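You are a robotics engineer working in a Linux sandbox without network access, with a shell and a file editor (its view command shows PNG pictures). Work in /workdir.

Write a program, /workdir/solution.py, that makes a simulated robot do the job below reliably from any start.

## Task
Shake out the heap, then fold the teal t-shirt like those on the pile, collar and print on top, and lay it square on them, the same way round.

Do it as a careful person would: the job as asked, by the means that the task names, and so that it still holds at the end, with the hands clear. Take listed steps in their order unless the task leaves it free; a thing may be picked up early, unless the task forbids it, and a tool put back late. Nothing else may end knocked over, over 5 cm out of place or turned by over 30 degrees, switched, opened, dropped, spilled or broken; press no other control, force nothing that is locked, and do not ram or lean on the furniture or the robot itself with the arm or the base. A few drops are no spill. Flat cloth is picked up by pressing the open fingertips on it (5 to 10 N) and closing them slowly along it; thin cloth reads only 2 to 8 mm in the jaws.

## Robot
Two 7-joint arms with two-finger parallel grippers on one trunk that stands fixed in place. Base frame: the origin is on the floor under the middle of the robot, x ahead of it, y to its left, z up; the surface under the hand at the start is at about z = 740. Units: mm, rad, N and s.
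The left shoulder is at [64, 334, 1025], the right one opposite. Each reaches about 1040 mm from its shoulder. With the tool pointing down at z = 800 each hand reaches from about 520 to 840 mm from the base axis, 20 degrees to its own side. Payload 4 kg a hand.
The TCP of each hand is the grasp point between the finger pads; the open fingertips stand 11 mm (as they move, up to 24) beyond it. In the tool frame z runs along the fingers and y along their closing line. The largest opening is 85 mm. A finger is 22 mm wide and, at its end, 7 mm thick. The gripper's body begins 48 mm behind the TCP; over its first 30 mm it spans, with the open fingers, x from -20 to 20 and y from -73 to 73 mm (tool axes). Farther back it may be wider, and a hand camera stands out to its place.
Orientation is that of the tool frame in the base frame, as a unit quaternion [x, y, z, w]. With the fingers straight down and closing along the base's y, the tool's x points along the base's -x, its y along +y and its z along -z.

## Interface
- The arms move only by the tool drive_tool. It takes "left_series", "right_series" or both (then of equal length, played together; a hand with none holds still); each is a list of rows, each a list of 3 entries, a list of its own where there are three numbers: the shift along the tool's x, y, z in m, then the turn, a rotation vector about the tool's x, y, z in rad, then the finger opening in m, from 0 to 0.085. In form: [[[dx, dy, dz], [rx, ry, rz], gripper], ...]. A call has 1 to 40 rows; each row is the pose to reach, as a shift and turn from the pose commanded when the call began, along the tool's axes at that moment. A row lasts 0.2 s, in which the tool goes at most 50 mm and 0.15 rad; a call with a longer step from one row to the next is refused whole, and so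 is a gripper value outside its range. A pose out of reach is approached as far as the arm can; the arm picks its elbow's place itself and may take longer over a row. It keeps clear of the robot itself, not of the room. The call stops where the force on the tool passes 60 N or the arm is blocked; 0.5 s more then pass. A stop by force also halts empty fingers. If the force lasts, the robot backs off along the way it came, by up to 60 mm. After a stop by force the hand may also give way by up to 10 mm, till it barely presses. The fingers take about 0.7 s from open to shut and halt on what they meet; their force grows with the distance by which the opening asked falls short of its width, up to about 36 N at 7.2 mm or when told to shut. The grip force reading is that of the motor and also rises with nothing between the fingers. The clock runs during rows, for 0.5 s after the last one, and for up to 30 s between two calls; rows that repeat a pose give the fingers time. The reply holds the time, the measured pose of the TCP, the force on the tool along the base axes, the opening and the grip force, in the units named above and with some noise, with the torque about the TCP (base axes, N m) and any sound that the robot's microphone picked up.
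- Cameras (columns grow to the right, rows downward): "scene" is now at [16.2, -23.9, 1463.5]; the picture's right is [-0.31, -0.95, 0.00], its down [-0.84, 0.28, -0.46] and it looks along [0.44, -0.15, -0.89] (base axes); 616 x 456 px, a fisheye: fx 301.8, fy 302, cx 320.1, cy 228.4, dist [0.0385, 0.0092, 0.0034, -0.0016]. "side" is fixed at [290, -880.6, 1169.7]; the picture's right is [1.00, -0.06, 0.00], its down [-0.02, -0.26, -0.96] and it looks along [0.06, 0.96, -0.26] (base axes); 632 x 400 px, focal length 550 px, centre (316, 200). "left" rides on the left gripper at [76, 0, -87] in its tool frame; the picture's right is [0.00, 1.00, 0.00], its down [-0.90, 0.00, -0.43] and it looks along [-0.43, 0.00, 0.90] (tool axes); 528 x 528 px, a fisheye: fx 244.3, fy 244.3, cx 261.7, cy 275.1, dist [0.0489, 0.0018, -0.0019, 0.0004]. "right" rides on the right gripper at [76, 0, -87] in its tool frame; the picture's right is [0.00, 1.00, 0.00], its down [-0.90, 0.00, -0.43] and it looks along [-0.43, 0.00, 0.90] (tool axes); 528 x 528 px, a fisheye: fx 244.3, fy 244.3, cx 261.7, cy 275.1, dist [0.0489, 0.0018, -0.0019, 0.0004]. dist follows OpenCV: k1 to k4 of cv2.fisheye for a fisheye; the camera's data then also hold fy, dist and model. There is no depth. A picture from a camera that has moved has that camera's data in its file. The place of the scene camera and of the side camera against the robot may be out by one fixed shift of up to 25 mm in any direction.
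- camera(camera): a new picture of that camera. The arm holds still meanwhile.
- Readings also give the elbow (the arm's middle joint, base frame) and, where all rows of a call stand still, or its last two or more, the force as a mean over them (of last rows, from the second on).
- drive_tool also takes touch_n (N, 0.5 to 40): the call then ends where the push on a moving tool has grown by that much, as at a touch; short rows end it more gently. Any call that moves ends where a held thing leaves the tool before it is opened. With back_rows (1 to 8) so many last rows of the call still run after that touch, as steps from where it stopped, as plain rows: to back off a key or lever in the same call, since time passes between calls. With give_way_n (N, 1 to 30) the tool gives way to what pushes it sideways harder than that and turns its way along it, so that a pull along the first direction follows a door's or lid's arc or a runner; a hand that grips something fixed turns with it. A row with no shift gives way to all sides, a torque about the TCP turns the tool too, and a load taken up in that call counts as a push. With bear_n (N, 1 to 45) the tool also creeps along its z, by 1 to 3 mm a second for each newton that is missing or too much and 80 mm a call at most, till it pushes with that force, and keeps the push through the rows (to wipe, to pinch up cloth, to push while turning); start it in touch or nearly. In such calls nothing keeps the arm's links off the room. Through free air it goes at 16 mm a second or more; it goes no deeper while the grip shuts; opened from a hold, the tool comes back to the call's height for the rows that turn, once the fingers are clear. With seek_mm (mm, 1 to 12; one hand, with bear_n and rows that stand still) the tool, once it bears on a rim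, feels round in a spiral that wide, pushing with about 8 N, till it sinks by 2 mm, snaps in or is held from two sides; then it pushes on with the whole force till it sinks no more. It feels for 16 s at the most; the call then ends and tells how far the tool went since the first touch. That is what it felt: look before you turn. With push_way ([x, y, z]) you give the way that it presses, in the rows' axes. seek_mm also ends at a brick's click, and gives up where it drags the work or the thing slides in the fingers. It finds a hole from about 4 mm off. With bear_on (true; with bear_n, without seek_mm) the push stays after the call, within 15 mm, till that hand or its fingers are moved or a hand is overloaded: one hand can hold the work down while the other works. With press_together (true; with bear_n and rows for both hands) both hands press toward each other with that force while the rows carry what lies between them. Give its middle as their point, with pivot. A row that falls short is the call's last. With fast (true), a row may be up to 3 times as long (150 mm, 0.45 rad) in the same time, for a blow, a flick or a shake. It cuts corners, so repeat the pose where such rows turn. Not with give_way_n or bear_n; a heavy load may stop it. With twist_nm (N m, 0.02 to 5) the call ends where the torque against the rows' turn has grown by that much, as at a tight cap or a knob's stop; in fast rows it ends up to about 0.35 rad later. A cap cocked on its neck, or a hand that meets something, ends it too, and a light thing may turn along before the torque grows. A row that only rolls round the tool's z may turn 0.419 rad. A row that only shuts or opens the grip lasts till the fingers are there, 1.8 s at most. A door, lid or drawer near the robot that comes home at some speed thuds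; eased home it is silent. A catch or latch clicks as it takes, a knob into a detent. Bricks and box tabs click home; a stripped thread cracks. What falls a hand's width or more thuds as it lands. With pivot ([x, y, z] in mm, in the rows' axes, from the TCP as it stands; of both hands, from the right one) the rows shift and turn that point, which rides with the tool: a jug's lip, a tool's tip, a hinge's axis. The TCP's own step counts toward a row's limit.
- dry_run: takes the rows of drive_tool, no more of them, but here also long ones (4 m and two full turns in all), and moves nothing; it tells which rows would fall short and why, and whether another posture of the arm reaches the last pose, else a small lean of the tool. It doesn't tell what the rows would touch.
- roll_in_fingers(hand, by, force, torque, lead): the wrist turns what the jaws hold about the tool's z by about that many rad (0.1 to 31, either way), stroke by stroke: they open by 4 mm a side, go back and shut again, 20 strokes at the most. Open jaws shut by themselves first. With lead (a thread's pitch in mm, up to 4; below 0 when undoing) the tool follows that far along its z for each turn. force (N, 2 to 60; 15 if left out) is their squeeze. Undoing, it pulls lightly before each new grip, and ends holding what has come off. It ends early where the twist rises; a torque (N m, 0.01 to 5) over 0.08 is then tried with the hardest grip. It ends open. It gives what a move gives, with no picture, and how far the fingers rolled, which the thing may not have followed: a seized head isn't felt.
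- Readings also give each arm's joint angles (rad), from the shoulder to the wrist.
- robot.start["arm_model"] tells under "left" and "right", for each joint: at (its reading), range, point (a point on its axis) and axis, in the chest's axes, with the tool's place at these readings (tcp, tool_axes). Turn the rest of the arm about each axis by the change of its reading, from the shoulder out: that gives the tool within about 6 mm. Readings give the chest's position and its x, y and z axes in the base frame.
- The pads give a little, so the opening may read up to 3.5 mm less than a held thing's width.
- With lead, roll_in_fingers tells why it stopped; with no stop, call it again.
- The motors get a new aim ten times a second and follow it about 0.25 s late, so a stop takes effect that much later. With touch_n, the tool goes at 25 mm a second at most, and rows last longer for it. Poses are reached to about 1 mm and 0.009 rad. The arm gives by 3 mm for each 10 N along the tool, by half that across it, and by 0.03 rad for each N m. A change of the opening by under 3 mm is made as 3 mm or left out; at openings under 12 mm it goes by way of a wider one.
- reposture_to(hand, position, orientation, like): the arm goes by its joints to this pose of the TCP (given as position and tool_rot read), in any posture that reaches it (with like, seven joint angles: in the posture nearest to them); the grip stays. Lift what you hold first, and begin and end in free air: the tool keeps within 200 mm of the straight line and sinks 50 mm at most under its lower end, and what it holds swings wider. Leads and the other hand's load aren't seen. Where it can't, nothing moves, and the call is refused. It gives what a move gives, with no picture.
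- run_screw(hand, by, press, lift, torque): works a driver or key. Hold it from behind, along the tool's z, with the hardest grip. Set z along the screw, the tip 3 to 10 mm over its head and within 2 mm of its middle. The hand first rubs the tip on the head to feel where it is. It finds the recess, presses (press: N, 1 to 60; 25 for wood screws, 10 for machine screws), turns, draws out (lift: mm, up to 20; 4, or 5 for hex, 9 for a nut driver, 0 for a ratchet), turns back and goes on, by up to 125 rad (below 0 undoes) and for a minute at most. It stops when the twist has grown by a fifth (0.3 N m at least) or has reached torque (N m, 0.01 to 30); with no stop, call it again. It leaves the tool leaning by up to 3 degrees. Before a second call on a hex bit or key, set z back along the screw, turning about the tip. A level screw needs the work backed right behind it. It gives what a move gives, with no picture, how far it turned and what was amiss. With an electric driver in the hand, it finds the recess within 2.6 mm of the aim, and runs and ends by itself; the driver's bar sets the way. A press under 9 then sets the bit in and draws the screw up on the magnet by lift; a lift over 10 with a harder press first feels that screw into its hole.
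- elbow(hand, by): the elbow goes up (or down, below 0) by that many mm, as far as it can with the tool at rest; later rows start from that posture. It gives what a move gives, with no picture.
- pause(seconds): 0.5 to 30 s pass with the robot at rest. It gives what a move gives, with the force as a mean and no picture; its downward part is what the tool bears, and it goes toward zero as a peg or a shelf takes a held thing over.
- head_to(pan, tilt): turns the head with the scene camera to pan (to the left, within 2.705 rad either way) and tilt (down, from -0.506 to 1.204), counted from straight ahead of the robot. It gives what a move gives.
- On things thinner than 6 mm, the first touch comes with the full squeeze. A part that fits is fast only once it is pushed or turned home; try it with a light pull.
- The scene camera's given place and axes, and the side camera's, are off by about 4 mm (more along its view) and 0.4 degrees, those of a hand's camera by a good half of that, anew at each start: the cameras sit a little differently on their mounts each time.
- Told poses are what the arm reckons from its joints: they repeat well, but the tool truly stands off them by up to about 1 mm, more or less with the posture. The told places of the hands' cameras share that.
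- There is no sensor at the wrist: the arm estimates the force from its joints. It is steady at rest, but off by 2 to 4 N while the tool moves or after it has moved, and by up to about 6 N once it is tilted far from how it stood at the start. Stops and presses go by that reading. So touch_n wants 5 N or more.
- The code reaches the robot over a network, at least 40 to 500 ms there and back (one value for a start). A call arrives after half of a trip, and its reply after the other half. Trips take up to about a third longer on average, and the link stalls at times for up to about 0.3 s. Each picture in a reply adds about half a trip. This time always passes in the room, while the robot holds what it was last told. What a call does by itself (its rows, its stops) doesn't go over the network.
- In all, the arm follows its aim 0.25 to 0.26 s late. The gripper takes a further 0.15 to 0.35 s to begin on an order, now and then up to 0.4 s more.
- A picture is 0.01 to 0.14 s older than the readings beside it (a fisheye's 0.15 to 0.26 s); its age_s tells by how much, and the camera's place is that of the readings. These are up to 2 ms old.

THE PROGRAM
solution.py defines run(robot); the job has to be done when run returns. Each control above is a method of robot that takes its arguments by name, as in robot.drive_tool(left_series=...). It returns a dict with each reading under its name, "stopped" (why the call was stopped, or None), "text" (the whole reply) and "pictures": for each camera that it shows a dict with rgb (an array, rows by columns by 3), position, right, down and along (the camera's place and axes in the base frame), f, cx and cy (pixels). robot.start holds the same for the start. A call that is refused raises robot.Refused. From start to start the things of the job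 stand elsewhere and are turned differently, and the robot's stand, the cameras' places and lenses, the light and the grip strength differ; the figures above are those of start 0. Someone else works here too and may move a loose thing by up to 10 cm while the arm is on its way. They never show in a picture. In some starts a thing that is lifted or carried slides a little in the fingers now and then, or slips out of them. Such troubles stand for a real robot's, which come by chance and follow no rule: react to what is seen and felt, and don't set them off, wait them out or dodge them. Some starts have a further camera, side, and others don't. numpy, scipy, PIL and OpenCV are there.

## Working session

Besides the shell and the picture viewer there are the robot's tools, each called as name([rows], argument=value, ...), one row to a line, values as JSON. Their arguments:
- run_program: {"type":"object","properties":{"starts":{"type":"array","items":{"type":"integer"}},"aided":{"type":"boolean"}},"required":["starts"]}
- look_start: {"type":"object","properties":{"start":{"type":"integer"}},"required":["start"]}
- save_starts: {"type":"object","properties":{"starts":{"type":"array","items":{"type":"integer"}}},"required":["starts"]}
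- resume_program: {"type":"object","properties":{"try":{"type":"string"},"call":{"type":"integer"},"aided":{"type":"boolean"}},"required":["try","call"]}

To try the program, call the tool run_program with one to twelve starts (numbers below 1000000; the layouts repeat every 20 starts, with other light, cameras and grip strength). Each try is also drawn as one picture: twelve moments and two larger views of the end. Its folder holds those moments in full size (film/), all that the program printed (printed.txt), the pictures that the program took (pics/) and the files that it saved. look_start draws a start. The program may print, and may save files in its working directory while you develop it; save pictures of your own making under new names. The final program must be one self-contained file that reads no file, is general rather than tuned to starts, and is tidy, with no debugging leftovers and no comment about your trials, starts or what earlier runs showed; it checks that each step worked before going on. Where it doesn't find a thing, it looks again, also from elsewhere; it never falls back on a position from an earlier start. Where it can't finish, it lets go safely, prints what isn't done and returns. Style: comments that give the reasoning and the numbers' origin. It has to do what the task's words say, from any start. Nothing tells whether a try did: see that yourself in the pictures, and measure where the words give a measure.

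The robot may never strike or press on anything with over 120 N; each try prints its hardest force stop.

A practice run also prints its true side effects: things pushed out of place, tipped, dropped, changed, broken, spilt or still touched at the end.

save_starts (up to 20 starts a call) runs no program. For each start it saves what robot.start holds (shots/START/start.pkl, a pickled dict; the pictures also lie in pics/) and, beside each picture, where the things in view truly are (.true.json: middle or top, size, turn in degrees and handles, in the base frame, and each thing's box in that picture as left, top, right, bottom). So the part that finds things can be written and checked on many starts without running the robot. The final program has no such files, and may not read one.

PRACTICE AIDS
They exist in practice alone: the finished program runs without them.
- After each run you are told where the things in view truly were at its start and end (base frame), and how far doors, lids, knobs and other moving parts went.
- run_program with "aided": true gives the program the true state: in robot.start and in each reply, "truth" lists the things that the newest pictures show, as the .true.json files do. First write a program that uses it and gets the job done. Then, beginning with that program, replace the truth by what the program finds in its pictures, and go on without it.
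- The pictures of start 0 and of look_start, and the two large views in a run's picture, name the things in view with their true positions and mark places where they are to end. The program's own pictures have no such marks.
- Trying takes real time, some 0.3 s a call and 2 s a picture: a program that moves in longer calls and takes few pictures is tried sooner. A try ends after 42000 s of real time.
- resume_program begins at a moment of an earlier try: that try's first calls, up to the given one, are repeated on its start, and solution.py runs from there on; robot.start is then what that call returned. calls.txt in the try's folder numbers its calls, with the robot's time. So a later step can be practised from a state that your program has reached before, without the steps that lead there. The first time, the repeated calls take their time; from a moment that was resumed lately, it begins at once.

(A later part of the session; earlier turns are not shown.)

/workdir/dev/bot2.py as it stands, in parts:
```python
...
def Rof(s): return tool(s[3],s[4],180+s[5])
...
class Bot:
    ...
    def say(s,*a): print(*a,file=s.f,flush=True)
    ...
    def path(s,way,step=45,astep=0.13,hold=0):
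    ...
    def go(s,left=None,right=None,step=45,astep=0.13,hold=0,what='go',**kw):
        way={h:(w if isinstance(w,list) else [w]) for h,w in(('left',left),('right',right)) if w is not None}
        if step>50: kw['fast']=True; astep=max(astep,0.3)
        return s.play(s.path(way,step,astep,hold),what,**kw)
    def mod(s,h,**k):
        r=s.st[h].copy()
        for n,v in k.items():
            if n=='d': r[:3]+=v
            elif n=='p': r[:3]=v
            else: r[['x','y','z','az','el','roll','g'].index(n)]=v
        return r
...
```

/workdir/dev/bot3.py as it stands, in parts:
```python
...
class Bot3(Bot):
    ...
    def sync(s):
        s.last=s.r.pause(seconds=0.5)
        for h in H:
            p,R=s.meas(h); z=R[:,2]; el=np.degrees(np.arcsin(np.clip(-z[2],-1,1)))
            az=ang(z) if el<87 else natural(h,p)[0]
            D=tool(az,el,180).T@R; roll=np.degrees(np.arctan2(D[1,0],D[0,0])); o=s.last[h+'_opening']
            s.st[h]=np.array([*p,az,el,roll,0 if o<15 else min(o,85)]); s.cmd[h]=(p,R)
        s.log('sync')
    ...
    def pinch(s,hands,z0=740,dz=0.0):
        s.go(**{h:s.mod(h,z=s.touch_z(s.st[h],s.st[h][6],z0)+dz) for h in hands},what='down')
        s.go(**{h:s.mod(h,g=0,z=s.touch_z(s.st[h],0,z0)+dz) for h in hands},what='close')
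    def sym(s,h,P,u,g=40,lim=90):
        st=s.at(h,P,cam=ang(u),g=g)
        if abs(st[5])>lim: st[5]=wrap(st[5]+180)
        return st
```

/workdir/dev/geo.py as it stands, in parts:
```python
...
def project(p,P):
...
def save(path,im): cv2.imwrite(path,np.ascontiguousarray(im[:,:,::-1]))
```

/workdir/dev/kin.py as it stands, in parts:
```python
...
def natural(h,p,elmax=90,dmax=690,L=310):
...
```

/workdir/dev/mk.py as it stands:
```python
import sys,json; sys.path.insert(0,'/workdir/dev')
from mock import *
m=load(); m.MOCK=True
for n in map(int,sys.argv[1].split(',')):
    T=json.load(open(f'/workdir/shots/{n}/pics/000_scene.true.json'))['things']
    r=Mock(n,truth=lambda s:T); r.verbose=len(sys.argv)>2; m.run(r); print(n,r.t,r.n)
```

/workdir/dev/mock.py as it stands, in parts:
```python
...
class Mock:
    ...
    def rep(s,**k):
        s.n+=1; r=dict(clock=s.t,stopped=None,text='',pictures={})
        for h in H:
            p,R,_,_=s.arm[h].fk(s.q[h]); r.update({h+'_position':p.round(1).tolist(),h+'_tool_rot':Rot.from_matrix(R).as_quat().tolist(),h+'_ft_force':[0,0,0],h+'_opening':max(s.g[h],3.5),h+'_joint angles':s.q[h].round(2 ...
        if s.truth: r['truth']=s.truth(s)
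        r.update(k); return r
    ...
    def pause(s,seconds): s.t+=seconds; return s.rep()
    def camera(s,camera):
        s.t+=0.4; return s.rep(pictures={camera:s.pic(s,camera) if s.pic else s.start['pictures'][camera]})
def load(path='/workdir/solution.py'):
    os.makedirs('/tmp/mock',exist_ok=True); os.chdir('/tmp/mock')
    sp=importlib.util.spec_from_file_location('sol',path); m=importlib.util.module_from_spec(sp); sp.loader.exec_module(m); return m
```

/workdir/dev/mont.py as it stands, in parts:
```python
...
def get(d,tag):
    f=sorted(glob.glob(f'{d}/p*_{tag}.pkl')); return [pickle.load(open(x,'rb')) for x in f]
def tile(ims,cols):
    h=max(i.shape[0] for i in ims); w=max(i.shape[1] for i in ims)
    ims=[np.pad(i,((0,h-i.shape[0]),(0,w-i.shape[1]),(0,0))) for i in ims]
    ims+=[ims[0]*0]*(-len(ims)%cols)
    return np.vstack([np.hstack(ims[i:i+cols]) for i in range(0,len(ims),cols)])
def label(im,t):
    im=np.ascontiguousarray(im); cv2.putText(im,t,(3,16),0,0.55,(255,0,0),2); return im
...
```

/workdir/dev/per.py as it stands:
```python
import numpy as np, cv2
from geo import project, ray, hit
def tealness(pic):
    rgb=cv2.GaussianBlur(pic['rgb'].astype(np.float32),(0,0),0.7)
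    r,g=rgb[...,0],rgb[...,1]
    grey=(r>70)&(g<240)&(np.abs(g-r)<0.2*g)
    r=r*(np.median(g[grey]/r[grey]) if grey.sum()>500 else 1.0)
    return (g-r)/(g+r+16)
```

View /workdir/view/a.png

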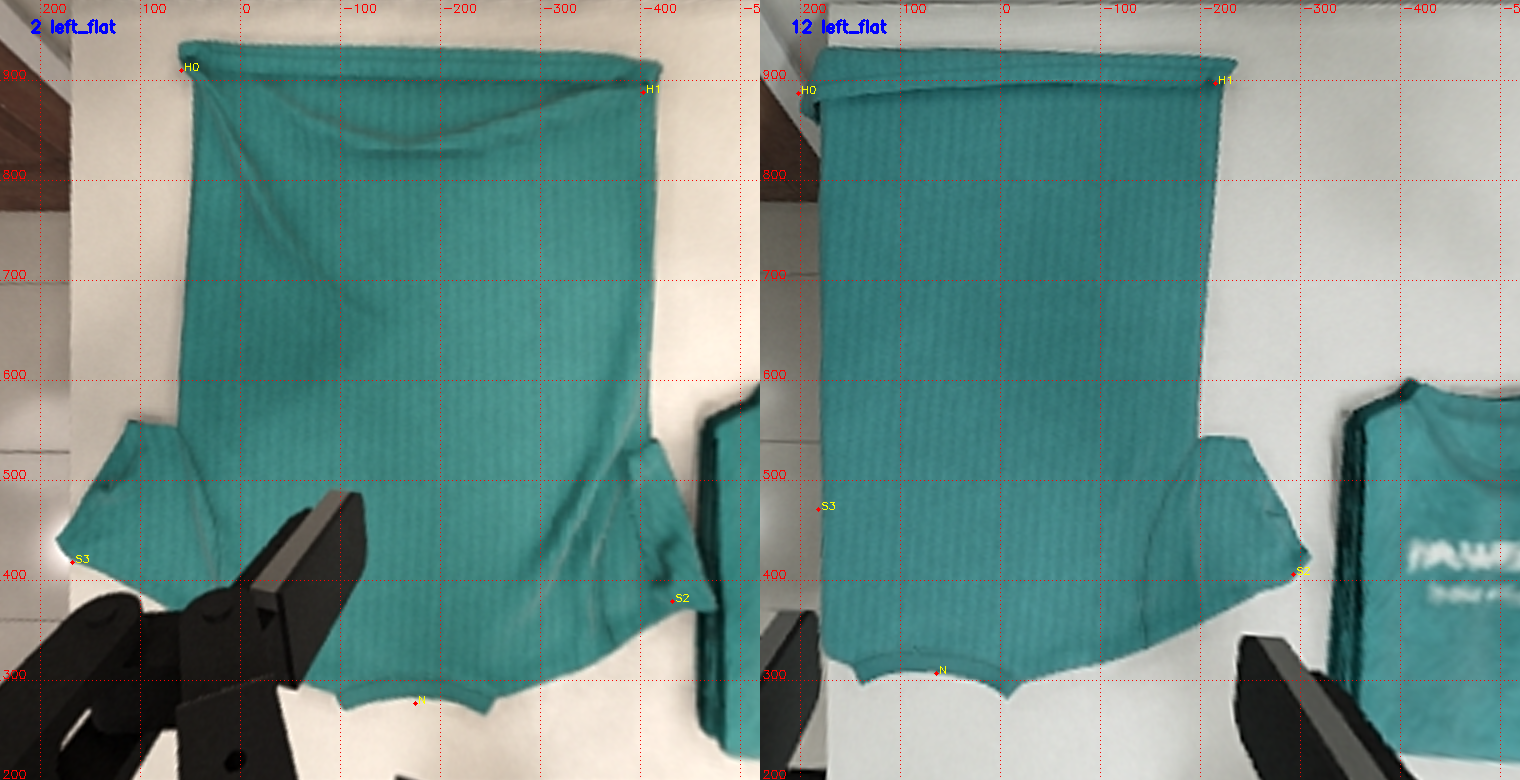

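```bash
cd /workdir/dev; cat > see.py <<'E'
import numpy as np, cv2
from scipy import ndimage
from geo import project
from per import tealness
TABLE=740.; RES=2.; X0,Y0=150.,-960.
GRID=np.stack(np.meshgrid(np.arange(X0,1000,RES),np.arange(Y0,260,RES),indexing='ij'),-1)
def vec(a): return np.array([np.cos(np.radians(a)),np.sin(np.radians(a))])
class Frame:
    """origin and heading on the table; local t along the heading, s to its left"""
    def __init__(s,o,a): s.o=np.array(o,float); s.a=float(a); s.u=vec(a); s.v=vec(a+90)
    def at(s,t,w): return s.o+np.asarray(t,float)[...,None]*s.u+np.asarray(w,float)[...,None]*s.v
    def local(s,p): d=np.asarray(p)[...,:2]-s.o; return d@s.u,d@s.v
    def __repr__(s): return f'Frame({s.o.round(1)},{s.a:.1f})'
def top_view(pics,z=TABLE+4,pile=None):
    """+1 cloth, -1 bare, 0 unseen"""
    best=np.zeros(GRID.shape[:2]); M=np.zeros(GRID.shape[:2],np.float32); rgb=np.zeros(GRID.shape[:2]+(3,),np.uint8)
    P=np.dstack([GRID,np.full(GRID.shape[:2],z)])
    for pic in pics:
        uv=project(pic,P).astype(np.float32); c=pic['position']; d=P-c; n=np.linalg.norm(d,axis=2)
        w=(-d[...,2]/n)**3
        if pic['rgb'].shape[0]==pic['rgb'].shape[1]:
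            w*=(np.hypot(uv[...,0]-pic['cx'],uv[...,1]-pic['cy'])<250)&(uv[...,1]-pic['cy']<38)
        if pile is not None:
            for h in (z,780):
                t,s=pile.local(c+d*((h-c[2])/(z-c[2]))); w*=~((t>-196)&(t<212)&(abs(s)<158))
        val=np.clip((cv2.remap(tealness(pic),uv[...,0],uv[...,1],cv2.INTER_LINEAR)-0.17)/0.05,-1,1)
        k=w>best; M[k]=val[k]; best[k]=w[k]; rgb[k]=cv2.remap(pic['rgb'],uv[...,0],uv[...,1],cv2.INTER_LINEAR)[k]
    M[GRID[...,1]>174]=0
    return M,rgb
def read(M,p):
    return ndimage.map_coordinates(M,[(p[...,0]-X0)/RES,(p[...,1]-Y0)/RES],order=1)
NECK=[(30,0),(22,45),(0,72),(18,88)]
def polygon(folded,length):
    """folded: (left,right) half widths or None"""
    def half(w):
        if w is None: return NECK+[(45,160),(72,205),(160,355),(282,288),(278,238),(length,238)]
        return NECK+[(np.interp(w,[88,160,205],[18,45,72]),w),(length,w)]
    return np.array(half(folded[0])+[(t,-s) for t,s in half(folded[1])[::-1]],float)
def rim(poly,step=6):
    P=[];N=[]
    for a,b in zip(poly,np.roll(poly,-1,0)):
        L=np.linalg.norm(b-a)
        if L<1: continue
        n=max(1,round(L/step)); P.append(a+(b-a)*((np.arange(n)+.5)/n)[:,None]); N.append(np.tile([-(b-a)[1]/L,(b-a)[0]/L],(n,1)))
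    return np.vstack(P),np.vstack(N)
def fit(M,P,N,f,stages=((20,80,16),(8,18,4),(3,6,1.2),(2,2,.4))):
    for blur,shift,turn in stages:
        B=cv2.GaussianBlur(M,(0,0),blur/RES); mid=P.mean(0); c=f.at(*mid); best=(-9,f)
        D=np.stack(np.meshgrid(*[np.linspace(-shift,shift,11)]*2),-1).reshape(-1,1,2)
        for a in f.a+np.linspace(-turn,turn,9 if turn else 1):
            g=Frame(c,a); g=Frame(g.at(*-mid),a)
            sc=(read(B,g.at(*(P-N*blur).T)+D)-read(B,g.at(*(P+N*blur).T)+D)).mean(1); k=sc.argmax()
            if sc[k]>best[0]: best=(sc[k],Frame(g.o+D[k,0],a))
        f=best[1]
    return f,best[0]
class Lay:
    """the shirt as it lies, in a frame whose origin is between the neck points and whose t runs to the hem"""
    def __init__(s,M,folded,length,guess):
        P,N=rim(polygon(folded,length)); f,s.score=fit(M,P,N,guess)
        k=(P[:,0]<50)&(abs(P[:,1])<125); f,s.neck=fit(M,P[k],N[k],f,((6,30,0),(3,6,0),(2,2,0)))
        s.f=f; s.T=np.arange(-60,760,2.); s.S=np.arange(-420,421,2.)
        s.M=read(M,f.at(*np.meshgrid(s.T,s.S,indexing='ij')))
        lab,_=ndimage.label(s.M>0); s.cloth=ndimage.binary_fill_holes(lab==np.bincount(lab[lab>0]).argmax())
    def side(s,sign,t0,t1):
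        c=s.cloth[(s.T>=t0)&(s.T<=t1)]
        return float(np.median(np.where(c,s.S*sign,-999).max(1)))+1
    def end(s,s0,s1):
        c=s.cloth[:,(s.S>=min(s0,s1))&(s.S<=max(s0,s1))]
        return float(np.median(np.where(c,s.T[:,None],-999).max(0)))+1
    def extreme(s,dt,ds,t0=-60,t1=760):
        T,S=np.meshgrid(s.T,s.S,indexing='ij'); k=s.cloth&(T>=t0)&(T<=t1); v=np.where(k,T*dt+S*ds,-9999)
        i=np.unravel_index(v.argmax(),v.shape); return np.array([T[i],S[i]])
def draw(rgb,f=None,poly=None,pts=()):
    im=rgb.copy(); px=lambda p:(int(round((p[1]-Y0)/RES)),int(round((p[0]-X0)/RES)))
    if f is not None:
        for p in f.at(*rim(poly,8)[0].T): cv2.circle(im,px(p),0,(255,0,0),-1)
    for p in pts: cv2.circle(im,px(p),3,(255,255,0),-1)
    return np.ascontiguousarray(im[::-1,::-1])
def pile_of(things):
    t=max([t for t in things if t['name'].startswith('folded')],key=lambda t:t['centre'][2]); return Frame(t['centre'][:2],t['yaw']+90)
E
python3 - <<'E'
import json,time
from mont import *
from see import *
ims=[]
for n in (2,5,8,11):
    d=f'/workdir/runs/006_start{n}'; g=get(d,'left_flat')[0]
    pile=pile_of(json.load(open(f'/workdir/shots/{n}/pics/000_scene.true.json'))['things'])
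    t=time.time(); M,rgb=top_view([g[3]],pile=pile); L=Lay(M,(None,None),660,Frame([270,-175],0))
    print(n,L.f,round(L.score,2),round(L.neck,2),g[4]['neck'],L.side(1,560,620),L.side(-1,560,620),L.end(140,200),L.end(-140,-200),L.extreme(-.3,1,60,290),time.time()-t)
    ims.append(draw(rgb,L.f,polygon((None,None),660))[:,:420])
save('/workdir/view/a.png',tile(ims,4))
E
tail -8 ../runs/006_start2/calls.txt | cut -c1-150
```

```text
2 Frame([ 232.9 -198.7],-1.5) 0.41 0.0 [277.0, -175.0, 742.0] 261.0 199.0 697.0 691.0 [256. 350.] 0.30364203453063965
5 Frame([ 245.8 -205.9],-1.9) 0.33 0.0 [307.0, -199.0, 742.0] 273.0 201.0 697.0 689.0 [266. 266.] 0.2738375663757324
8 Frame([ 234.  -209.9],-0.8) 0.44 0.0 [277.0, -173.0, 742.0] 275.0 197.0 697.0 697.0 [258. 310.] 0.2360382080078125
11 Frame([ 226.  -211.8],0.0) 0.5 0.0 [285.0, -188.0, 742.0] 275.0 199.0 699.0 699.0 [270. 306.] 0.23214960098266602
49 103.1 s camera
50 104.4 s drive_tool
51 107.8 s drive_tool
52 110.5 s pause
53 110.6 s camera
54 114.1 s drive_tool
55 114.3 s camera
56 116.0 s pause
```

View /workdir/view/a.png

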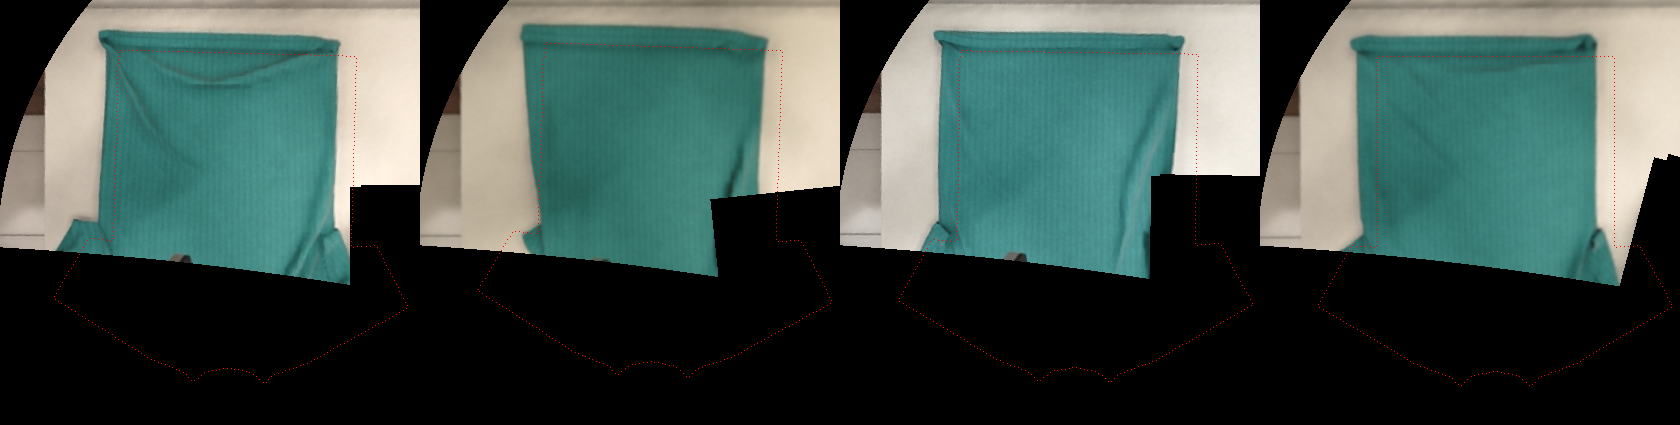

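```bash
cd /workdir/dev; cat > fold.py <<'E'
from bot3 import *
from see import *
from geo import save
MOCK=False
PARK={'left':[430,420,1080],'right':[430,-620,1080]}
class Folder(Bot3):
    k=0
    def clear(b):
        """open, rise, leave"""
        b.go(**{h:b.mod(h,g=34) for h in H if b.st[h][6]==0},what='open')
        b.go(**{h:b.mod(h,d=-Rof(b.st[h])[:,2]*45+[0,0,30]) for h in H},what='up')
    def survey(b,yc,xs=(380,640),tag=''):
        pics=[]
        for i,x in enumerate(xs):
            R=b.at('right',[x,yc,1110],cam=0,g=85,dmax=710)
            if i==0: b.go(left=[b.mod('left',z=max(930,b.st['left'][2]),roll=b.st['left'][5]) if b.st['left'][0]<700 else b.at('left',[700,b.st['left'][1]+60,980]),b.at('left',PARK['left'],roll=0,g=40)],right=[b.at('right',[np.clip(b.st['right'][0],400,650),min(b.st['right'][1],yc)-60,950]),R],step=90,what='survey')
            else: b.go(right=R,step=90,what='survey')
            pics.append(b.pic('right',f'{tag}{i}'))
        b.M,b.rgb=top_view(pics,pile=b.pile); return b.M
    def lay(b,folded,length,guess,tag,xs=(380,640)):
        M=b.survey(guess.o[1],xs,tag)
        if MOCK:
            M=np.full(M.shape,-1,np.float32); cv2.fillPoly(M,[((guess.at(*polygon(folded,length).T)-[X0,Y0])/RES)[:,::-1].astype(np.int32)],1.)
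        L=Lay(M,folded,length,guess); b.k+=1
        save(f'v{b.k:02d}_{tag}.png',draw(b.rgb,L.f,polygon(folded,length)))
        b.say('LAY',tag,L.f,round(L.score,2),round(L.neck,2),'left',[L.side(1,t,t+40) for t in range(50,length-30,110)],'right',[L.side(-1,t,t+40) for t in range(50,length-30,110)],'end',[L.end(s,s+30) for s in (90,-15,-120)])
        return L
    def near_pose(b,h,P,g=None):
        a=natural(h,P)[0]
        return b.at(h,P,roll=0,g=g,el=58,az=(a+(75 if h=='right' else -75))/2)
    def spread(b,L,sign,folded):
        h='left' if sign>0 else 'right'
        for k in range(3):
            p=L.extreme(-0.25,sign,60,290); want=np.array([160,355*sign]); d=want-p; b.say('sleeve',p)
            if abs(p[1])>330: break
            d=d*min(1,75/np.linalg.norm(d)); P=L.f.at(p[0],p[1]-sign*16); Q=L.f.at(p[0]+d[0],p[1]+d[1]-sign*8); Q[1]=min(Q[1],165)
            other='right' if h=='left' else 'left'
            b.go(**{h:b.sym(h,[*P,800],L.f.v),other:b.at(other,PARK[other])},step=90,what='to sleeve'); b.pinch([h])
            b.go(**{h:[b.mod(h,d=[*(Q-P)*0.4,45]),b.mod(h,d=[*(Q-P),10])]},step=35,what='spread'); b.clear()
            L=b.lay(folded,660,L.f,'spread')
        return L
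    def side_fold(b,L,sign,w0,w1,loss=22,hk=0.8):
        """fold line from lateral w0 at the top to w1 at the hem"""
        far,near=('left','right') if sign>0 else ('right','left')
        end=L.end(sign*140,sign*200); edge=L.side(sign,end-110,end-50); tip=L.extreme(-0.25,sign,60,290)
        G={far:np.array([end-32,sign*(edge-22)]),near:tip+[4,-sign*24]}
        pose={far:lambda P,g=None:b.at(far,P,roll=0,g=g,dmax=712),near:lambda P,g=None:b.near_pose(near,P,g)}
        w={h:sign*(w0+(w1-w0)*G[h][0]/end) for h in H}; b.say('grips',G,w)
        b.go(**{far:[pose[far]([*L.f.at(*G[far])+[-150,0],980],40),pose[far]([*L.f.at(*G[far]),790],40)],near:[pose[near]([*L.f.at(G[near][0],0),900],40),pose[near]([*L.f.at(*G[near]),790],40)]},step=80,what='to side')
        b.pinch(H)
        P={h:[] for h in H}
        for q in (0.1,0.25,0.4,0.5,0.6,0.75,0.9,1):
            for h in H:
                r=abs(G[h][1]-w[h]); u=r*(1-2*q) if q<0.5 else (r-loss)*(1-2*q)
                P[h].append(pose[h]([*L.f.at(G[h][0],w[h]+sign*u),752+hk*(r-loss)*(1-abs(1-2*q)**1.4)]))
        b.go(**P,step=45,what='side fold'); b.pic('scene','folded')
        b.clear()
    def shift(b,L,to,length):
        w=L.side(1,100,500)-24
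        G={'left':(length-70,w),'right':(90,w)}
        pose={'left':lambda P,g=None:b.at('left',P,roll=0,g=g,dmax=712),'right':lambda P,g=None:b.near_pose('right',P,g)}
        b.go(**{h:[pose[h]([*L.f.at(G[h][0]-(150 if h=='left' else 0),w-(100 if h=='right' else -60)),950],40),pose[h]([*L.f.at(*G[h]),795],40)] for h in H},step=80,what='to shift')
        b.pinch(H,dz=1.5)
        b.go(**{h:[pose[h]([*L.f.at(*G[h]),755]),pose[h]([*to.at(*G[h]),755]),pose[h]([*to.at(*G[h]),748])] for h in H},step=40,what='shift')
        b.clear()
    def hem_fold(b,L,length,loss=25):
        end=L.end(-100,100); S={'left':L.side(1,end-90,end-30)-28,'right':28-L.side(-1,end-90,end-30)}; t=end-30
        pose=lambda h,t,z,g=None: b.at(h,[*L.f.at(t,S[h]),z],roll=0,g=g,dmax=712)
        b.go(**{h:[b.at(h,[*L.f.at(t-150,S[h]*1.6),950],roll=0,g=40),pose(h,t,795,40)] for h in H},step=80,what='to hem')
        b.pinch(H,dz=1.5); r=t-length
        b.go(**{h:[pose(h,length+(r if q<0.5 else r-loss)*(1-2*q),756+0.8*(r-loss)*(1-abs(1-2*q)**1.4)) for q in (0.1,0.25,0.4,0.5,0.6,0.75,0.9,1)] for h in H},step=45,what='hem fold')
        b.clear()
    def transfer(b,L,across,dz=3):
        end=L.end(-100,100); S={'left':L.side(1,end-90,end-30)-26,'right':26-L.side(-1,end-90,end-30)}; t=end-24; half=(S['left']-S['right'])/2
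        sg={'left':1,'right':-1}
        cam={h:L.f.a-sg[h]*90 if across else L.f.a for h in H}
        b.go(**{h:[b.at(h,[*L.f.at(t,S[h]*1.6),950],cam=cam[h],g=44),b.at(h,[*L.f.at(t,S[h]),800],cam=cam[h],g=44,dmax=725)] for h in H},step=80,what='to fold')
        b.pinch(H,dz=dz)
        b.go(**{h:[b.at(h,[*L.f.at(t-50,S[h]),850]),b.at(h,[*L.f.at(t-150,S[h]),1060]),b.at(h,[*L.f.at(t-130,S[h]),1210])] for h in H},step=45,what='lift'); b.pic('scene','package')
        p=b.pile; on=lambda h,u,z: b.at(h,[*p.at(u,sg[h]*half),779+z],dmax=722)
        b.go(**{h:[on(h,120,430),on(h,206,410),on(h,206,370)] for h in H},step=45,hold=2,what='over pile'); b.pic('scene','over')
        b.go(**{h:[on(h,120,300),on(h,-120,60),on(h,-162,22),on(h,-164,10)] for h in H},step=40,what='lay'); b.pic('scene','laid')
        b.clear()
        b.go(left=[b.at('left',[350,-250,950]),b.at('left',PARK['left'],roll=0)],right=[b.mod('right',z=950),b.at('right',[*(p.o-[40,0]),1100],cam=0,g=85)],step=90); b.pic('right','final'); b.pic('scene','final')
E
cat > ../solution.py <<'E'
import sys; sys.path.insert(0,'/workdir/dev')
import fold
from fold import *
MOCK=False
def run(robot):
    fold.MOCK=MOCK
    b=Folder(robot)
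    if MOCK: b.rep('left',[560,-100,1160,-30,90,-30,85]); b.rep('right',[450,-520,1100,-20,90,0,85])
    b.sync(); b.pic('scene','begin'); things=b.r.camera(camera='scene')['truth']; b.pile=pile_of(things)
    L=b.lay((None,None),660,Frame([270,-175],0),'A')
    L=b.spread(L,1,(None,None))
    b.side_fold(L,1,140,L.side(1,560,620)-98)
    L=b.lay((143,None),660,L.f,'B')
    to=Frame([225,20],0); b.shift(L,to,660)
    L=b.lay((143,None),660,to,'C')
    L=b.spread(L,-1,(143,None))
    b.side_fold(L,-1,283-L.side(1,60,200),283-L.side(1,480,620))
    L=b.lay((143,143),660,L.f,'D')
    b.hem_fold(L,368)
    L=b.lay((143,143),372,L.f,'E',xs=(420,))
    b.transfer(L,across=b.pile.o[1]<-590)
    b.pause(2)
E
python3 mk.py 2 v | cut -c1-130; python3 mk.py 5,11
```

```text
!! rep 240.44953882471762
call 6: err 255 dq 0.25 clear [435. 215.] [ 0.7  0.5  0.8  0.7 -0.6  1.8 -2.8] [-0.1  0.2  0.1  1.7 -0.   1.3 -0. ]
6 [ 0.7  0.5  0.8  0.7 -0.6  1.8 -2.8] [-0.1  0.2  0.1  1.7 -0.   1.3 -0. ] [435. 215.]
!! rep 239.88779015755838
call 6: err 254 dq 0.25 clear [435. 215.] [ 0.7  0.5  0.8  0.7 -0.6  1.8 -2.8] [-0.1  0.2  0.1  1.7 -0.   1.3 -0. ]kinematics failed
kinematics failed
```

```bash
cd /workdir/dev; sed -i "s/\[560,-100,1160,-30,90,-30,85\]/[450,100,1100,-30,90,-30,85]/" ../solution.py; python3 mk.py 2 v | cut -c1-130; python3 mk.py 5,11
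```

```text
6 [-0.1  0.2  0.1  1.5 -0.   1.5  0. ] [ 0.3  0.1 -0.2  1.5  0.   1.6 -0.5] [455. 240.]
8 [-0.1  0.2  0.1  1.5 -0.   1.5  0. ] [ 0.2  0.7 -0.1  0.7  0.1  1.7 -0.3] [492. 245.]
10 [ 0.3  1.3 -0.1  0.5  0.1  0.7 -0. ] [ 0.7  0.7 -0.2  1.9 -0.8  0.   1.1] [129. 209.]
11 [ 0.3  1.3 -0.1  0.6  0.1  0.7 -0. ] [ 0.6  0.9 -0.4  1.9 -0.8 -0.1  1.2] [139. 218.]
12 [ 0.3  1.3 -0.1  0.6  0.1  0.7 -0. ] [ 0.6  0.9 -0.4  1.9 -0.8 -0.1  1.2] [146. 224.]
13 [ 0.4  1.4 -0.1  0.5  0.1  0.5 -0. ] [-0.6  1.  -0.9  2.5 -0.6 -0.5  1.5] [103. 228.]
15 [ 0.4  1.4 -0.1  0.5  0.1  0.5 -0. ] [-0.6  1.  -0.9  2.5 -0.6 -0.5  1.5] [263. 241.]
call 16: err 4 dq 0.17 clear [270. 240.] [ 0.4  1.2 -0.1  0.8  0.1  0.4 -0.1] [-0.8  0.7 -1.   2.5 -0.7 -0.2  1.6]
16 [ 0.4  1.2 -0.1  0.8  0.1  0.4 -0.1] [-0.8  0.7 -1.   2.5 -0.7 -0.2  1.6] [270. 240.]
call 17: err 0 dq 0.83 clear [268. 238.] [-0.1  0.2  0.1  1.5 -0.   1.5  0. ] [ 0.6  0.1  0.1  1.5 -0.   1.6 -0.4]
17 [-0.1  0.2  0.1  1.5 -0.   1.5  0. ] [ 0.6  0.1  0.1  1.5 -0.   1.6 -0.4] [268. 238.]
19 [-0.1  0.2  0.1  1.5 -0.   1.5  0. ] [ 0.3  0.7  0.2  0.7 -0.1  1.7 -0.2] [493. 236.]
call 21: err 34 dq 0.78 clear [193. 166.] [ 0.4  1.3 -0.1  0.5  0.1  0.8 -0. ] [ 0.9  0.6  0.5  2.5 -2.2  0.7  2.7]
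21 [ 0.4  1.3 -0.1  0.5  0.1  0.8 -0. ] [ 0.9  0.6  0.5  2.5 -2.2  0.7  2.7] [193. 166.]
call 22: err 25 dq 0.24 clear [211. 115.] [ 0.4  1.3 -0.1  0.5  0.1  0.7 -0. ] [ 1.1  0.9  0.8  2.5 -2.2  1.   2.5]
22 [ 0.4  1.3 -0.1  0.5  0.1  0.7 -0. ] [ 1.1  0.9  0.8  2.5 -2.2  1.   2.5] [211. 115.]
call 23: err 25 dq 0.12 clear [212.  96.] [ 0.4  1.3 -0.1  0.5  0.1  0.7 -0. ] [ 1.2  1.   1.   2.5 -2.1  1.1  2.5]
23 [ 0.4  1.3 -0.1  0.5  0.1  0.7 -0. ] [ 1.2  1.   1.   2.5 -2.1  1.1  2.5] [212.  96.]
call 24: err 71 dq 0.15 clear [179. -62.] [ 0.2  1.3 -0.1  0.5  0.1  1.1 -0. ] [ 1.7  1.   1.   2.2 -2.1  0.9  1.9]
24 [ 0.2  1.3 -0.1  0.5  0.1  1.1 -0. ] [ 1.7  1.   1.   2.2 -2.1  0.9  1.9] [179. -62.]
call 16: err 4 dq 0.18 clear [270. 241.] [ 0.4  1.2 -0.1  0.8  0.1  0.4 -0.1] [-0.8  0.7 -1.   2.5 -0.7 -0.2  1.5]
call 17: err 0 dq 0.83 clear [268. 238.] [-0.1  0.2  0.1  1.5 -0.   1.5  0. ] [ 0.6  0.1  0.1  1.5 -0.   1.6 -0.4]
call 21: err 35 dq 0.78 clear [193. 166.] [ 0.4  1.3 -0.1  0.5  0.1  0.8 -0. ] [ 0.9  0.6  0.5  2.5 -2.2  0.7  2.7]
call 22: err 26 dq 0.24 clear [211. 115.] [ 0.4  1.3 -0.1  0.5  0.1  0.7 -0. ] [ 1.1  0.9  0.8  2.5 -2.2  1.   2.5]
call 23: err 25 dq 0.12 clear [211.  96.] [ 0.4  1.3 -0.1  0.5  0.1  0.7 -0. ] [ 1.2  1.   1.   2.5 -2.1  1.1  2.5]
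call 24: err 71 dq 0.15 clear [179. -62.] [ 0.2  1.3 -0.1  0.5  0.1  1.1 -0. ] [ 1.7  1.   1.   2.2 -2.1  0.9  1.9]kinematics failed
kinematics failed
```

```bash
cd /workdir/dev; python3 - <<'E'
s=open('fold.py').read()
s=s.replace("""    def near_pose(b,h,P,g=None):
        a=natural(h,P)[0]
        return b.at(h,P,roll=0,g=g,el=58,az=(a+(75 if h=='right' else -75))/2)""","""    def near_pose(b,h,P,F,g=None):
        sg=1 if h=='right' else -1
        line=np.interp(P[0],[60,F[0]],[330*sg,F[1]]); gap=sg*(line-P[1])
        return b.at(h,P,roll=0,g=g,el=90-np.degrees(np.arcsin(np.clip((175-gap)/333,0,.7))),az=90*sg)""")
s=s.replace("near:lambda P,g=None:b.near_pose(near,P,g)}","near:lambda P,g=None:b.near_pose(near,P,L.f.at(*G[far]),g)}")
s=s.replace("'right':lambda P,g=None:b.near_pose('right',P,g)}","'right':lambda P,g=None:b.near_pose('right',P,[820,P[1]],g)}")
open('fold.py','w').write(s)
E
python3 mk.py 2 v | cut -c1-130; python3 mk.py 5,11
```

```text
6 [-0.1  0.2  0.1  1.5 -0.   1.5  0. ] [ 0.3  0.1 -0.2  1.5  0.   1.6 -0.5] [455. 240.]
8 [-0.1  0.2  0.1  1.5 -0.   1.5  0. ] [ 0.2  0.7 -0.1  0.7  0.1  1.7 -0.3] [492. 245.]
10 [ 0.3  1.3 -0.1  0.5  0.1  0.7 -0. ] [ 0.5  0.9 -0.5  1.6  0.2  0.5  0.7] [ 84. 239.]
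11 [ 0.3  1.3 -0.1  0.6  0.1  0.7 -0. ] [ 0.5  0.9 -0.5  1.6  0.2  0.4  0.7] [ 86. 237.]
12 [ 0.3  1.3 -0.1  0.6  0.1  0.7 -0. ] [ 0.5  0.9 -0.5  1.6  0.2  0.4  0.7] [ 89. 237.]
13 [ 0.4  1.4 -0.1  0.5  0.1  0.5 -0. ] [ 0.1  0.7 -0.3  2.   0.4  0.5  0.9] [ 60. 231.]
15 [ 0.4  1.4 -0.1  0.5  0.1  0.5 -0. ] [ 0.1  0.7 -0.3  2.   0.4  0.5  0.9] [220. 241.]
16 [ 0.4  1.2 -0.1  0.8  0.1  0.4 -0.1] [ 0.   0.5 -0.4  2.   0.3  0.7  1. ] [211. 240.]
17 [-0.1  0.2  0.1  1.5 -0.   1.5  0. ] [ 0.3  0.1 -0.2  1.5  0.   1.6 -0.5] [208. 239.]
19 [-0.1  0.2  0.1  1.5 -0.   1.5  0. ] [ 0.2  0.7 -0.1  0.7  0.   1.7 -0.3] [493. 245.]
21 [ 0.4  1.3 -0.1  0.5  0.1  0.8 -0. ] [ 0.5  0.6 -0.4  2.   0.3  0.7  0.5] [136. 237.]
22 [ 0.4  1.3 -0.1  0.5  0.1  0.7 -0. ] [ 0.5  0.7 -0.3  2.   0.4  0.5  0.4] [137. 231.]
23 [ 0.4  1.3 -0.1  0.5  0.1  0.7 -0. ] [ 0.5  0.7 -0.3  2.   0.4  0.5  0.4] [139. 231.]
24 [ 0.2  1.3 -0.1  0.5  0.1  1.1 -0. ] [ 0.8  0.8 -0.3  1.7  0.3  0.6  0.3] [ 86. 187.]
25 [ 0.2  1.3 -0.1  0.5  0.1  1.1 -0. ] [ 0.8  0.8 -0.3  1.7  0.3  0.6  0.3] [ 86. 187.]
26 [ 0.2  1.2 -0.1  0.5  0.1  1.2 -0. ] [ 0.8  0.7 -0.4  1.6  0.3  0.7  0.3] [ 88. 192.]
27 [-0.2  0.2  0.   1.5 -0.   1.5  0. ] [ 0.8  0.4 -0.1  1.1  0.   1.7 -0.8] [132. 190.]
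29 [-0.2  0.2  0.   1.5 -0.   1.5  0. ] [ 0.5  0.7 -0.   0.6  0.   1.6 -0.5] [316. 210.]
31 [ 0.6  1.  -0.6  1.5  0.3  0.2  0.5] [ 0.2  1.2 -0.   0.5  0.   1.1 -0. ] [105. 226.]
32 [ 0.6  1.1 -0.6  1.5  0.3  0.1  0.5] [ 0.2  1.3 -0.   0.6  0.   1.  -0. ] [114. 223.]
33 [ 0.6  1.1 -0.6  1.5  0.3  0.1  0.5] [ 0.2  1.3 -0.   0.6  0.   1.  -0. ] [120. 223.]
34 [ 0.5  0.7 -0.3  1.9  0.4  0.6  0.5] [ 0.3  1.3 -0.   0.5  0.   0.9 -0. ] [ 48. 211.]
36 [ 0.5  0.7 -0.3  1.9  0.4  0.6  0.5] [ 0.3  1.3 -0.   0.5  0.   0.9 -0. ] [171. 236.]
37 [ 0.4  0.6 -0.4  1.8  0.3  0.8  0.6] [ 0.3  1.2 -0.   0.6  0.   1.  -0. ] [168. 239.]
38 [-0.2  0.2  0.   1.5 -0.   1.5  0. ] [ 0.8  0.4 -0.   1.1  0.   1.7 -0.8] [145. 188.]
40 [-0.2  0.2  0.   1.5 -0.   1.5  0. ] [ 0.5  0.7  0.   0.6 -0.   1.6 -0.5] [317. 208.]
42 [ 0.2  1.2 -0.1  0.6  0.1  1.  -0. ] [ 0.3  1.2 -0.   0.5  0.   1.  -0. ] [155. 236.]
43 [ 0.2  1.3 -0.1  0.6  0.1  0.9 -0. ] [ 0.3  1.3 -0.   0.6  0.   0.9 -0. ] [155. 246.]
44 [ 0.2  1.3 -0.1  0.6  0.1  0.9 -0. ] [ 0.3  1.3 -0.   0.6  0.   0.9 -0. ] [155. 246.]
45 [ 0.5  0.6 -0.2  2.2  0.2  0.4 -0.2] [ 0.6  0.6 -0.1  2.1  0.1  0.4 -0.1] [ 78. 223.]
46 [ 0.5  0.6 -0.2  2.2  0.2  0.4 -0.2] [ 0.6  0.6 -0.1  2.1  0.1  0.4 -0.1] [ 78. 223.]
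47 [ 0.4  0.4 -0.3  2.1  0.2  0.7 -0.2] [ 0.6  0.4 -0.2  2.   0.1  0.7 -0.1] [ 78. 226.]
48 [-0.2  0.2  0.1  1.5 -0.   1.5  0. ] [ 0.7  0.5 -0.1  1.   0.   1.7 -0.8] [117. 204.]
call 50: err 0 dq 0.28 clear [ 16. 218.] [ 0.2  0.8 -0.3  1.4  0.3  0.9  1. ] [ 0.3  0.8 -0.3  1.4  0.3  1.   0.9]
50 [ 0.2  0.8 -0.3  1.4  0.3  0.9  1. ] [ 0.3  0.8 -0.3  1.4  0.3  1.   0.9] [ 16. 218.]
call 51: err 0 dq 0.06 clear [ 16. 246.] [ 0.2  0.9 -0.3  1.5  0.3  0.8  1. ] [ 0.3  0.9 -0.3  1.4  0.3  0.8  0.9]
51 [ 0.2  0.9 -0.3  1.5  0.3  0.8  1. ] [ 0.3  0.9 -0.3  1.4  0.3  0.8  0.9] [ 16. 246.]
call 52: err 0 dq 0.01 clear [ 16. 246.] [ 0.2  0.9 -0.3  1.5  0.3  0.8  1. ] [ 0.3  0.9 -0.3  1.4  0.3  0.9  0.9]
52 [ 0.2  0.9 -0.3  1.5  0.3  0.8  1. ] [ 0.3  0.9 -0.3  1.4  0.3  0.9  0.9] [ 16. 246.]
call 53: err 0 dq 0.12 clear [ 16. 246.] [ 0.2  0.2 -0.4  1.1  0.1  1.7  1.1] [ 0.2  0.2 -0.4  1.   0.1  1.7  1.1]
53 [ 0.2  0.2 -0.4  1.1  0.1  1.7  1.1] [ 0.2  0.2 -0.4  1.   0.1  1.7  1.1] [ 16. 246.]
55 [ 0.9  1.1 -0.5  0.4  0.6  0.5  1. ] [-0.6  0.7  0.1  0.4 -0.1  1.7  1.2] [ 42. 158.]
57 [ 1.2  1.3 -0.5  0.4  0.6  1.1  1.1] [-1.   0.6  0.1  1.9 -0.1  0.7  1.3] [39. 80.]
59 [ 1.2  1.3 -0.5  0.4  0.6  1.1  1.1] [-1.   0.6  0.1  1.9 -0.1  0.7  1.3] [39. 80.]
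60 [ 1.2  1.2 -0.5  0.5  0.5  1.2  1.1] [-1.   0.5  0.2  1.8 -0.1  0.9  1.2] [34. 82.]
61 [-0.1  0.1 -0.   1.6  0.   1.4  0.1] [-0.7  0.2  0.1  1.4 -0.   1.5  0.8] [ 81. 110.]
62 [-0.2  0.2  0.1  1.5 -0.   1.5  0. ] [-0.6  0.2  0.1  1.3 -0.   1.6  0.7] [560. 244.]
2 109.70000000000006 65
call 57: err 0 dq 0.20 clear [23. 67.] [ 1.3  1.3 -0.3  0.4  0.3  1.4 -0.4] [-0.8  0.5  0.3  2.1 -0.3  0.5 -0.2]
call 59: err 0 dq 0.00 clear [23. 67.] [ 1.3  1.3 -0.3  0.4  0.3  1.4 -0.4] [-0.8  0.5  0.3  2.1 -0.3  0.5 -0.2]
call 60: err 0 dq 0.12 clear [18. 59.] [ 1.3  1.3 -0.3  0.2  0.3  1.6 -0.4] [-0.7  0.4  0.4  2.  -0.2  0.8 -0.2]
5 107.70000000000007 64
call 50: err 0 dq 0.28 clear [ 16. 218.] [ 0.2  0.8 -0.3  1.4  0.3  0.9  1. ] [ 0.3  0.8 -0.3  1.4  0.3  1.   0.9]
call 51: err 0 dq 0.06 clear [ 16. 246.] [ 0.2  0.9 -0.3  1.5  0.3  0.8  1. ] [ 0.3  0.9 -0.3  1.4  0.3  0.8  0.9]
call 52: err 0 dq 0.01 clear [ 16. 246.] [ 0.2  0.9 -0.3  1.5  0.3  0.8  1. ] [ 0.3  0.9 -0.3  1.4  0.3  0.9  0.9]
call 53: err 0 dq 0.12 clear [ 16. 246.] [ 0.2  0.2 -0.4  1.1  0.1  1.7  1.1] [ 0.2  0.2 -0.4  1.   0.1  1.7  1.1]
call 55: err 152 dq 4.35 clear [ 42. 145.] [ 1.   1.4  2.4  0.1  2.1 -0.1 -3. ] [-0.7  0.7  0.1  0.5 -0.1  1.5  1.2]kinematics failed
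```

```bash
cd /workdir/dev; python3 - <<'E'
s=open('fold.py').read()
s=s.replace("cam={h:L.f.a-sg[h]*90 if across else L.f.a for h in H}","c=-90 if across else 0; cam={h:L.f.a+c for h in H}")
s=s.replace("b.at(h,[*L.f.at(t-50,S[h]),850]),b.at(h,[*L.f.at(t-150,S[h]),1060]),b.at(h,[*L.f.at(t-130,S[h]),1210])","b.at(h,[*L.f.at(t-dt,S[h]),z],cam=cam[h]) for dt,z in((50,850),(150,1060),(130,1210))")
s=s.replace("779+z],dmax=722)","779+z],cam=p.a+c,dmax=722)")
open('fold.py','w').write(s)
E
sed -i 's/<-590/<-510/' ../solution.py; python3 mk.py 2,5,8
```

```text
call 57: err 0 dq 0.23 clear [30. 74.] [ 1.3  1.3 -0.4  0.4  0.4  1.1  0.1] [-0.9  0.6  0.3  1.9 -0.3  0.7 -0.2]
call 60: err 0 dq 0.11 clear [23. 74.] [ 1.3  1.2 -0.4  0.5  0.4  1.1  0.1] [-0.9  0.5  0.3  1.8 -0.2  0.9 -0.3]
2 108.70000000000006 64
call 60: err 0 dq 0.12 clear [27. 55.] [ 1.3  1.2 -0.1  0.2  0.1  1.6 -1.5] [-0.9  0.3  0.2  2.  -0.1  0.8  1.2]
5 107.70000000000007 64
8 108.50000000000007 64
```

resume_program(try="006_start2", call=56, aided=true)

```text
start 2: the program ran to its end; ended at 277 s after 92 calls; force stops 0; side effects: none; picture: runs/007_start2/film.png
truly, at the start (base frame, mm): teal t-shirt middle [393.0, -157.0, 784.0], its own corners (two of the hem, then the upper outer ends) [[487.0, -149.0, 744.0], [383.0, -176.0, 742.0], [474.0, -32.0, 752.0], [462.0, -217.0, 741.0]], the middle of its top edge [284.0, -126.0, 745.0], 12% lying open; folded teal t-shirt middle [414.0, -598.0, 769.0], turned -90.0 degrees; folded teal t-shirt middle [428.0, -595.0, 749.0], turned -91.0 degrees
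truly, at the end (base frame, mm): teal t-shirt middle [378.0, -594.0, 794.0], its own corners (two of the hem, then the upper outer ends) [[472.0, -486.0, 781.0], [491.0, -754.0, 772.0], [449.0, -684.0, 798.0], [458.0, -553.0, 786.0]], the middle of its top edge [582.0, -582.0, 781.0], 31% lying open; folded teal t-shirt middle [414.0, -598.0, 769.0], turned -90.0 degrees; folded teal t-shirt middle [428.0, -595.0, 749.0], turned -91.0 degrees
truly, parts that move: light switch rocker turns from -7 (shut) to 7 (open) degrees: 7 at the start, 7 to 7 on the way, 7 at the end; second light switch rocker turns from -7 (shut) to 7 (open) degrees: 7 at the start, 7 to 7 on the way, 7 at the end; door lever turns from 0 (shut) to 40 (open) degrees: -0 at the start, -0 to -0 on the way, -0 at the end
```

resume_program(try="006_start5", call=57, aided=true)

```text
start 5: the program ran to its end; ended at 357 s after 112 calls; force stops 0; side effects: none; picture: runs/008_start5/film.png
truly, at the start (base frame, mm): teal t-shirt middle [393.0, -157.0, 784.0], its own corners (two of the hem, then the upper outer ends) [[487.0, -149.0, 744.0], [383.0, -176.0, 742.0], [474.0, -32.0, 752.0], [462.0, -217.0, 741.0]], the middle of its top edge [284.0, -126.0, 745.0], 12% lying open; folded teal t-shirt middle [406.0, -501.0, 769.0], turned -84.0 degrees; folded teal t-shirt middle [418.0, -492.0, 749.0], turned -86.0 degrees
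truly, at the end (base frame, mm): teal t-shirt middle [478.0, -567.0, 792.0], its own corners (two of the hem, then the upper outer ends) [[653.0, -562.0, 742.0], [412.0, -686.0, 805.0], [549.0, -677.0, 780.0], [628.0, -411.0, 743.0]], the middle of its top edge [427.0, -432.0, 781.0], 30% lying open; folded teal t-shirt middle [415.0, -541.0, 769.0], turned -96.0 degrees; folded teal t-shirt middle [430.0, -525.0, 749.0], turned -93.0 degrees
truly, parts that move: light switch rocker turns from -7 (shut) to 7 (open) degrees: 7 at the start, 7 to 7 on the way, 7 at the end; second light switch rocker turns from -7 (shut) to 7 (open) degrees: 7 at the start, 7 to 7 on the way, 7 at the end; door lever turns from 0 (shut) to 40 (open) degrees: -0 at the start, -0 to -0 on the way, -0 at the end
```

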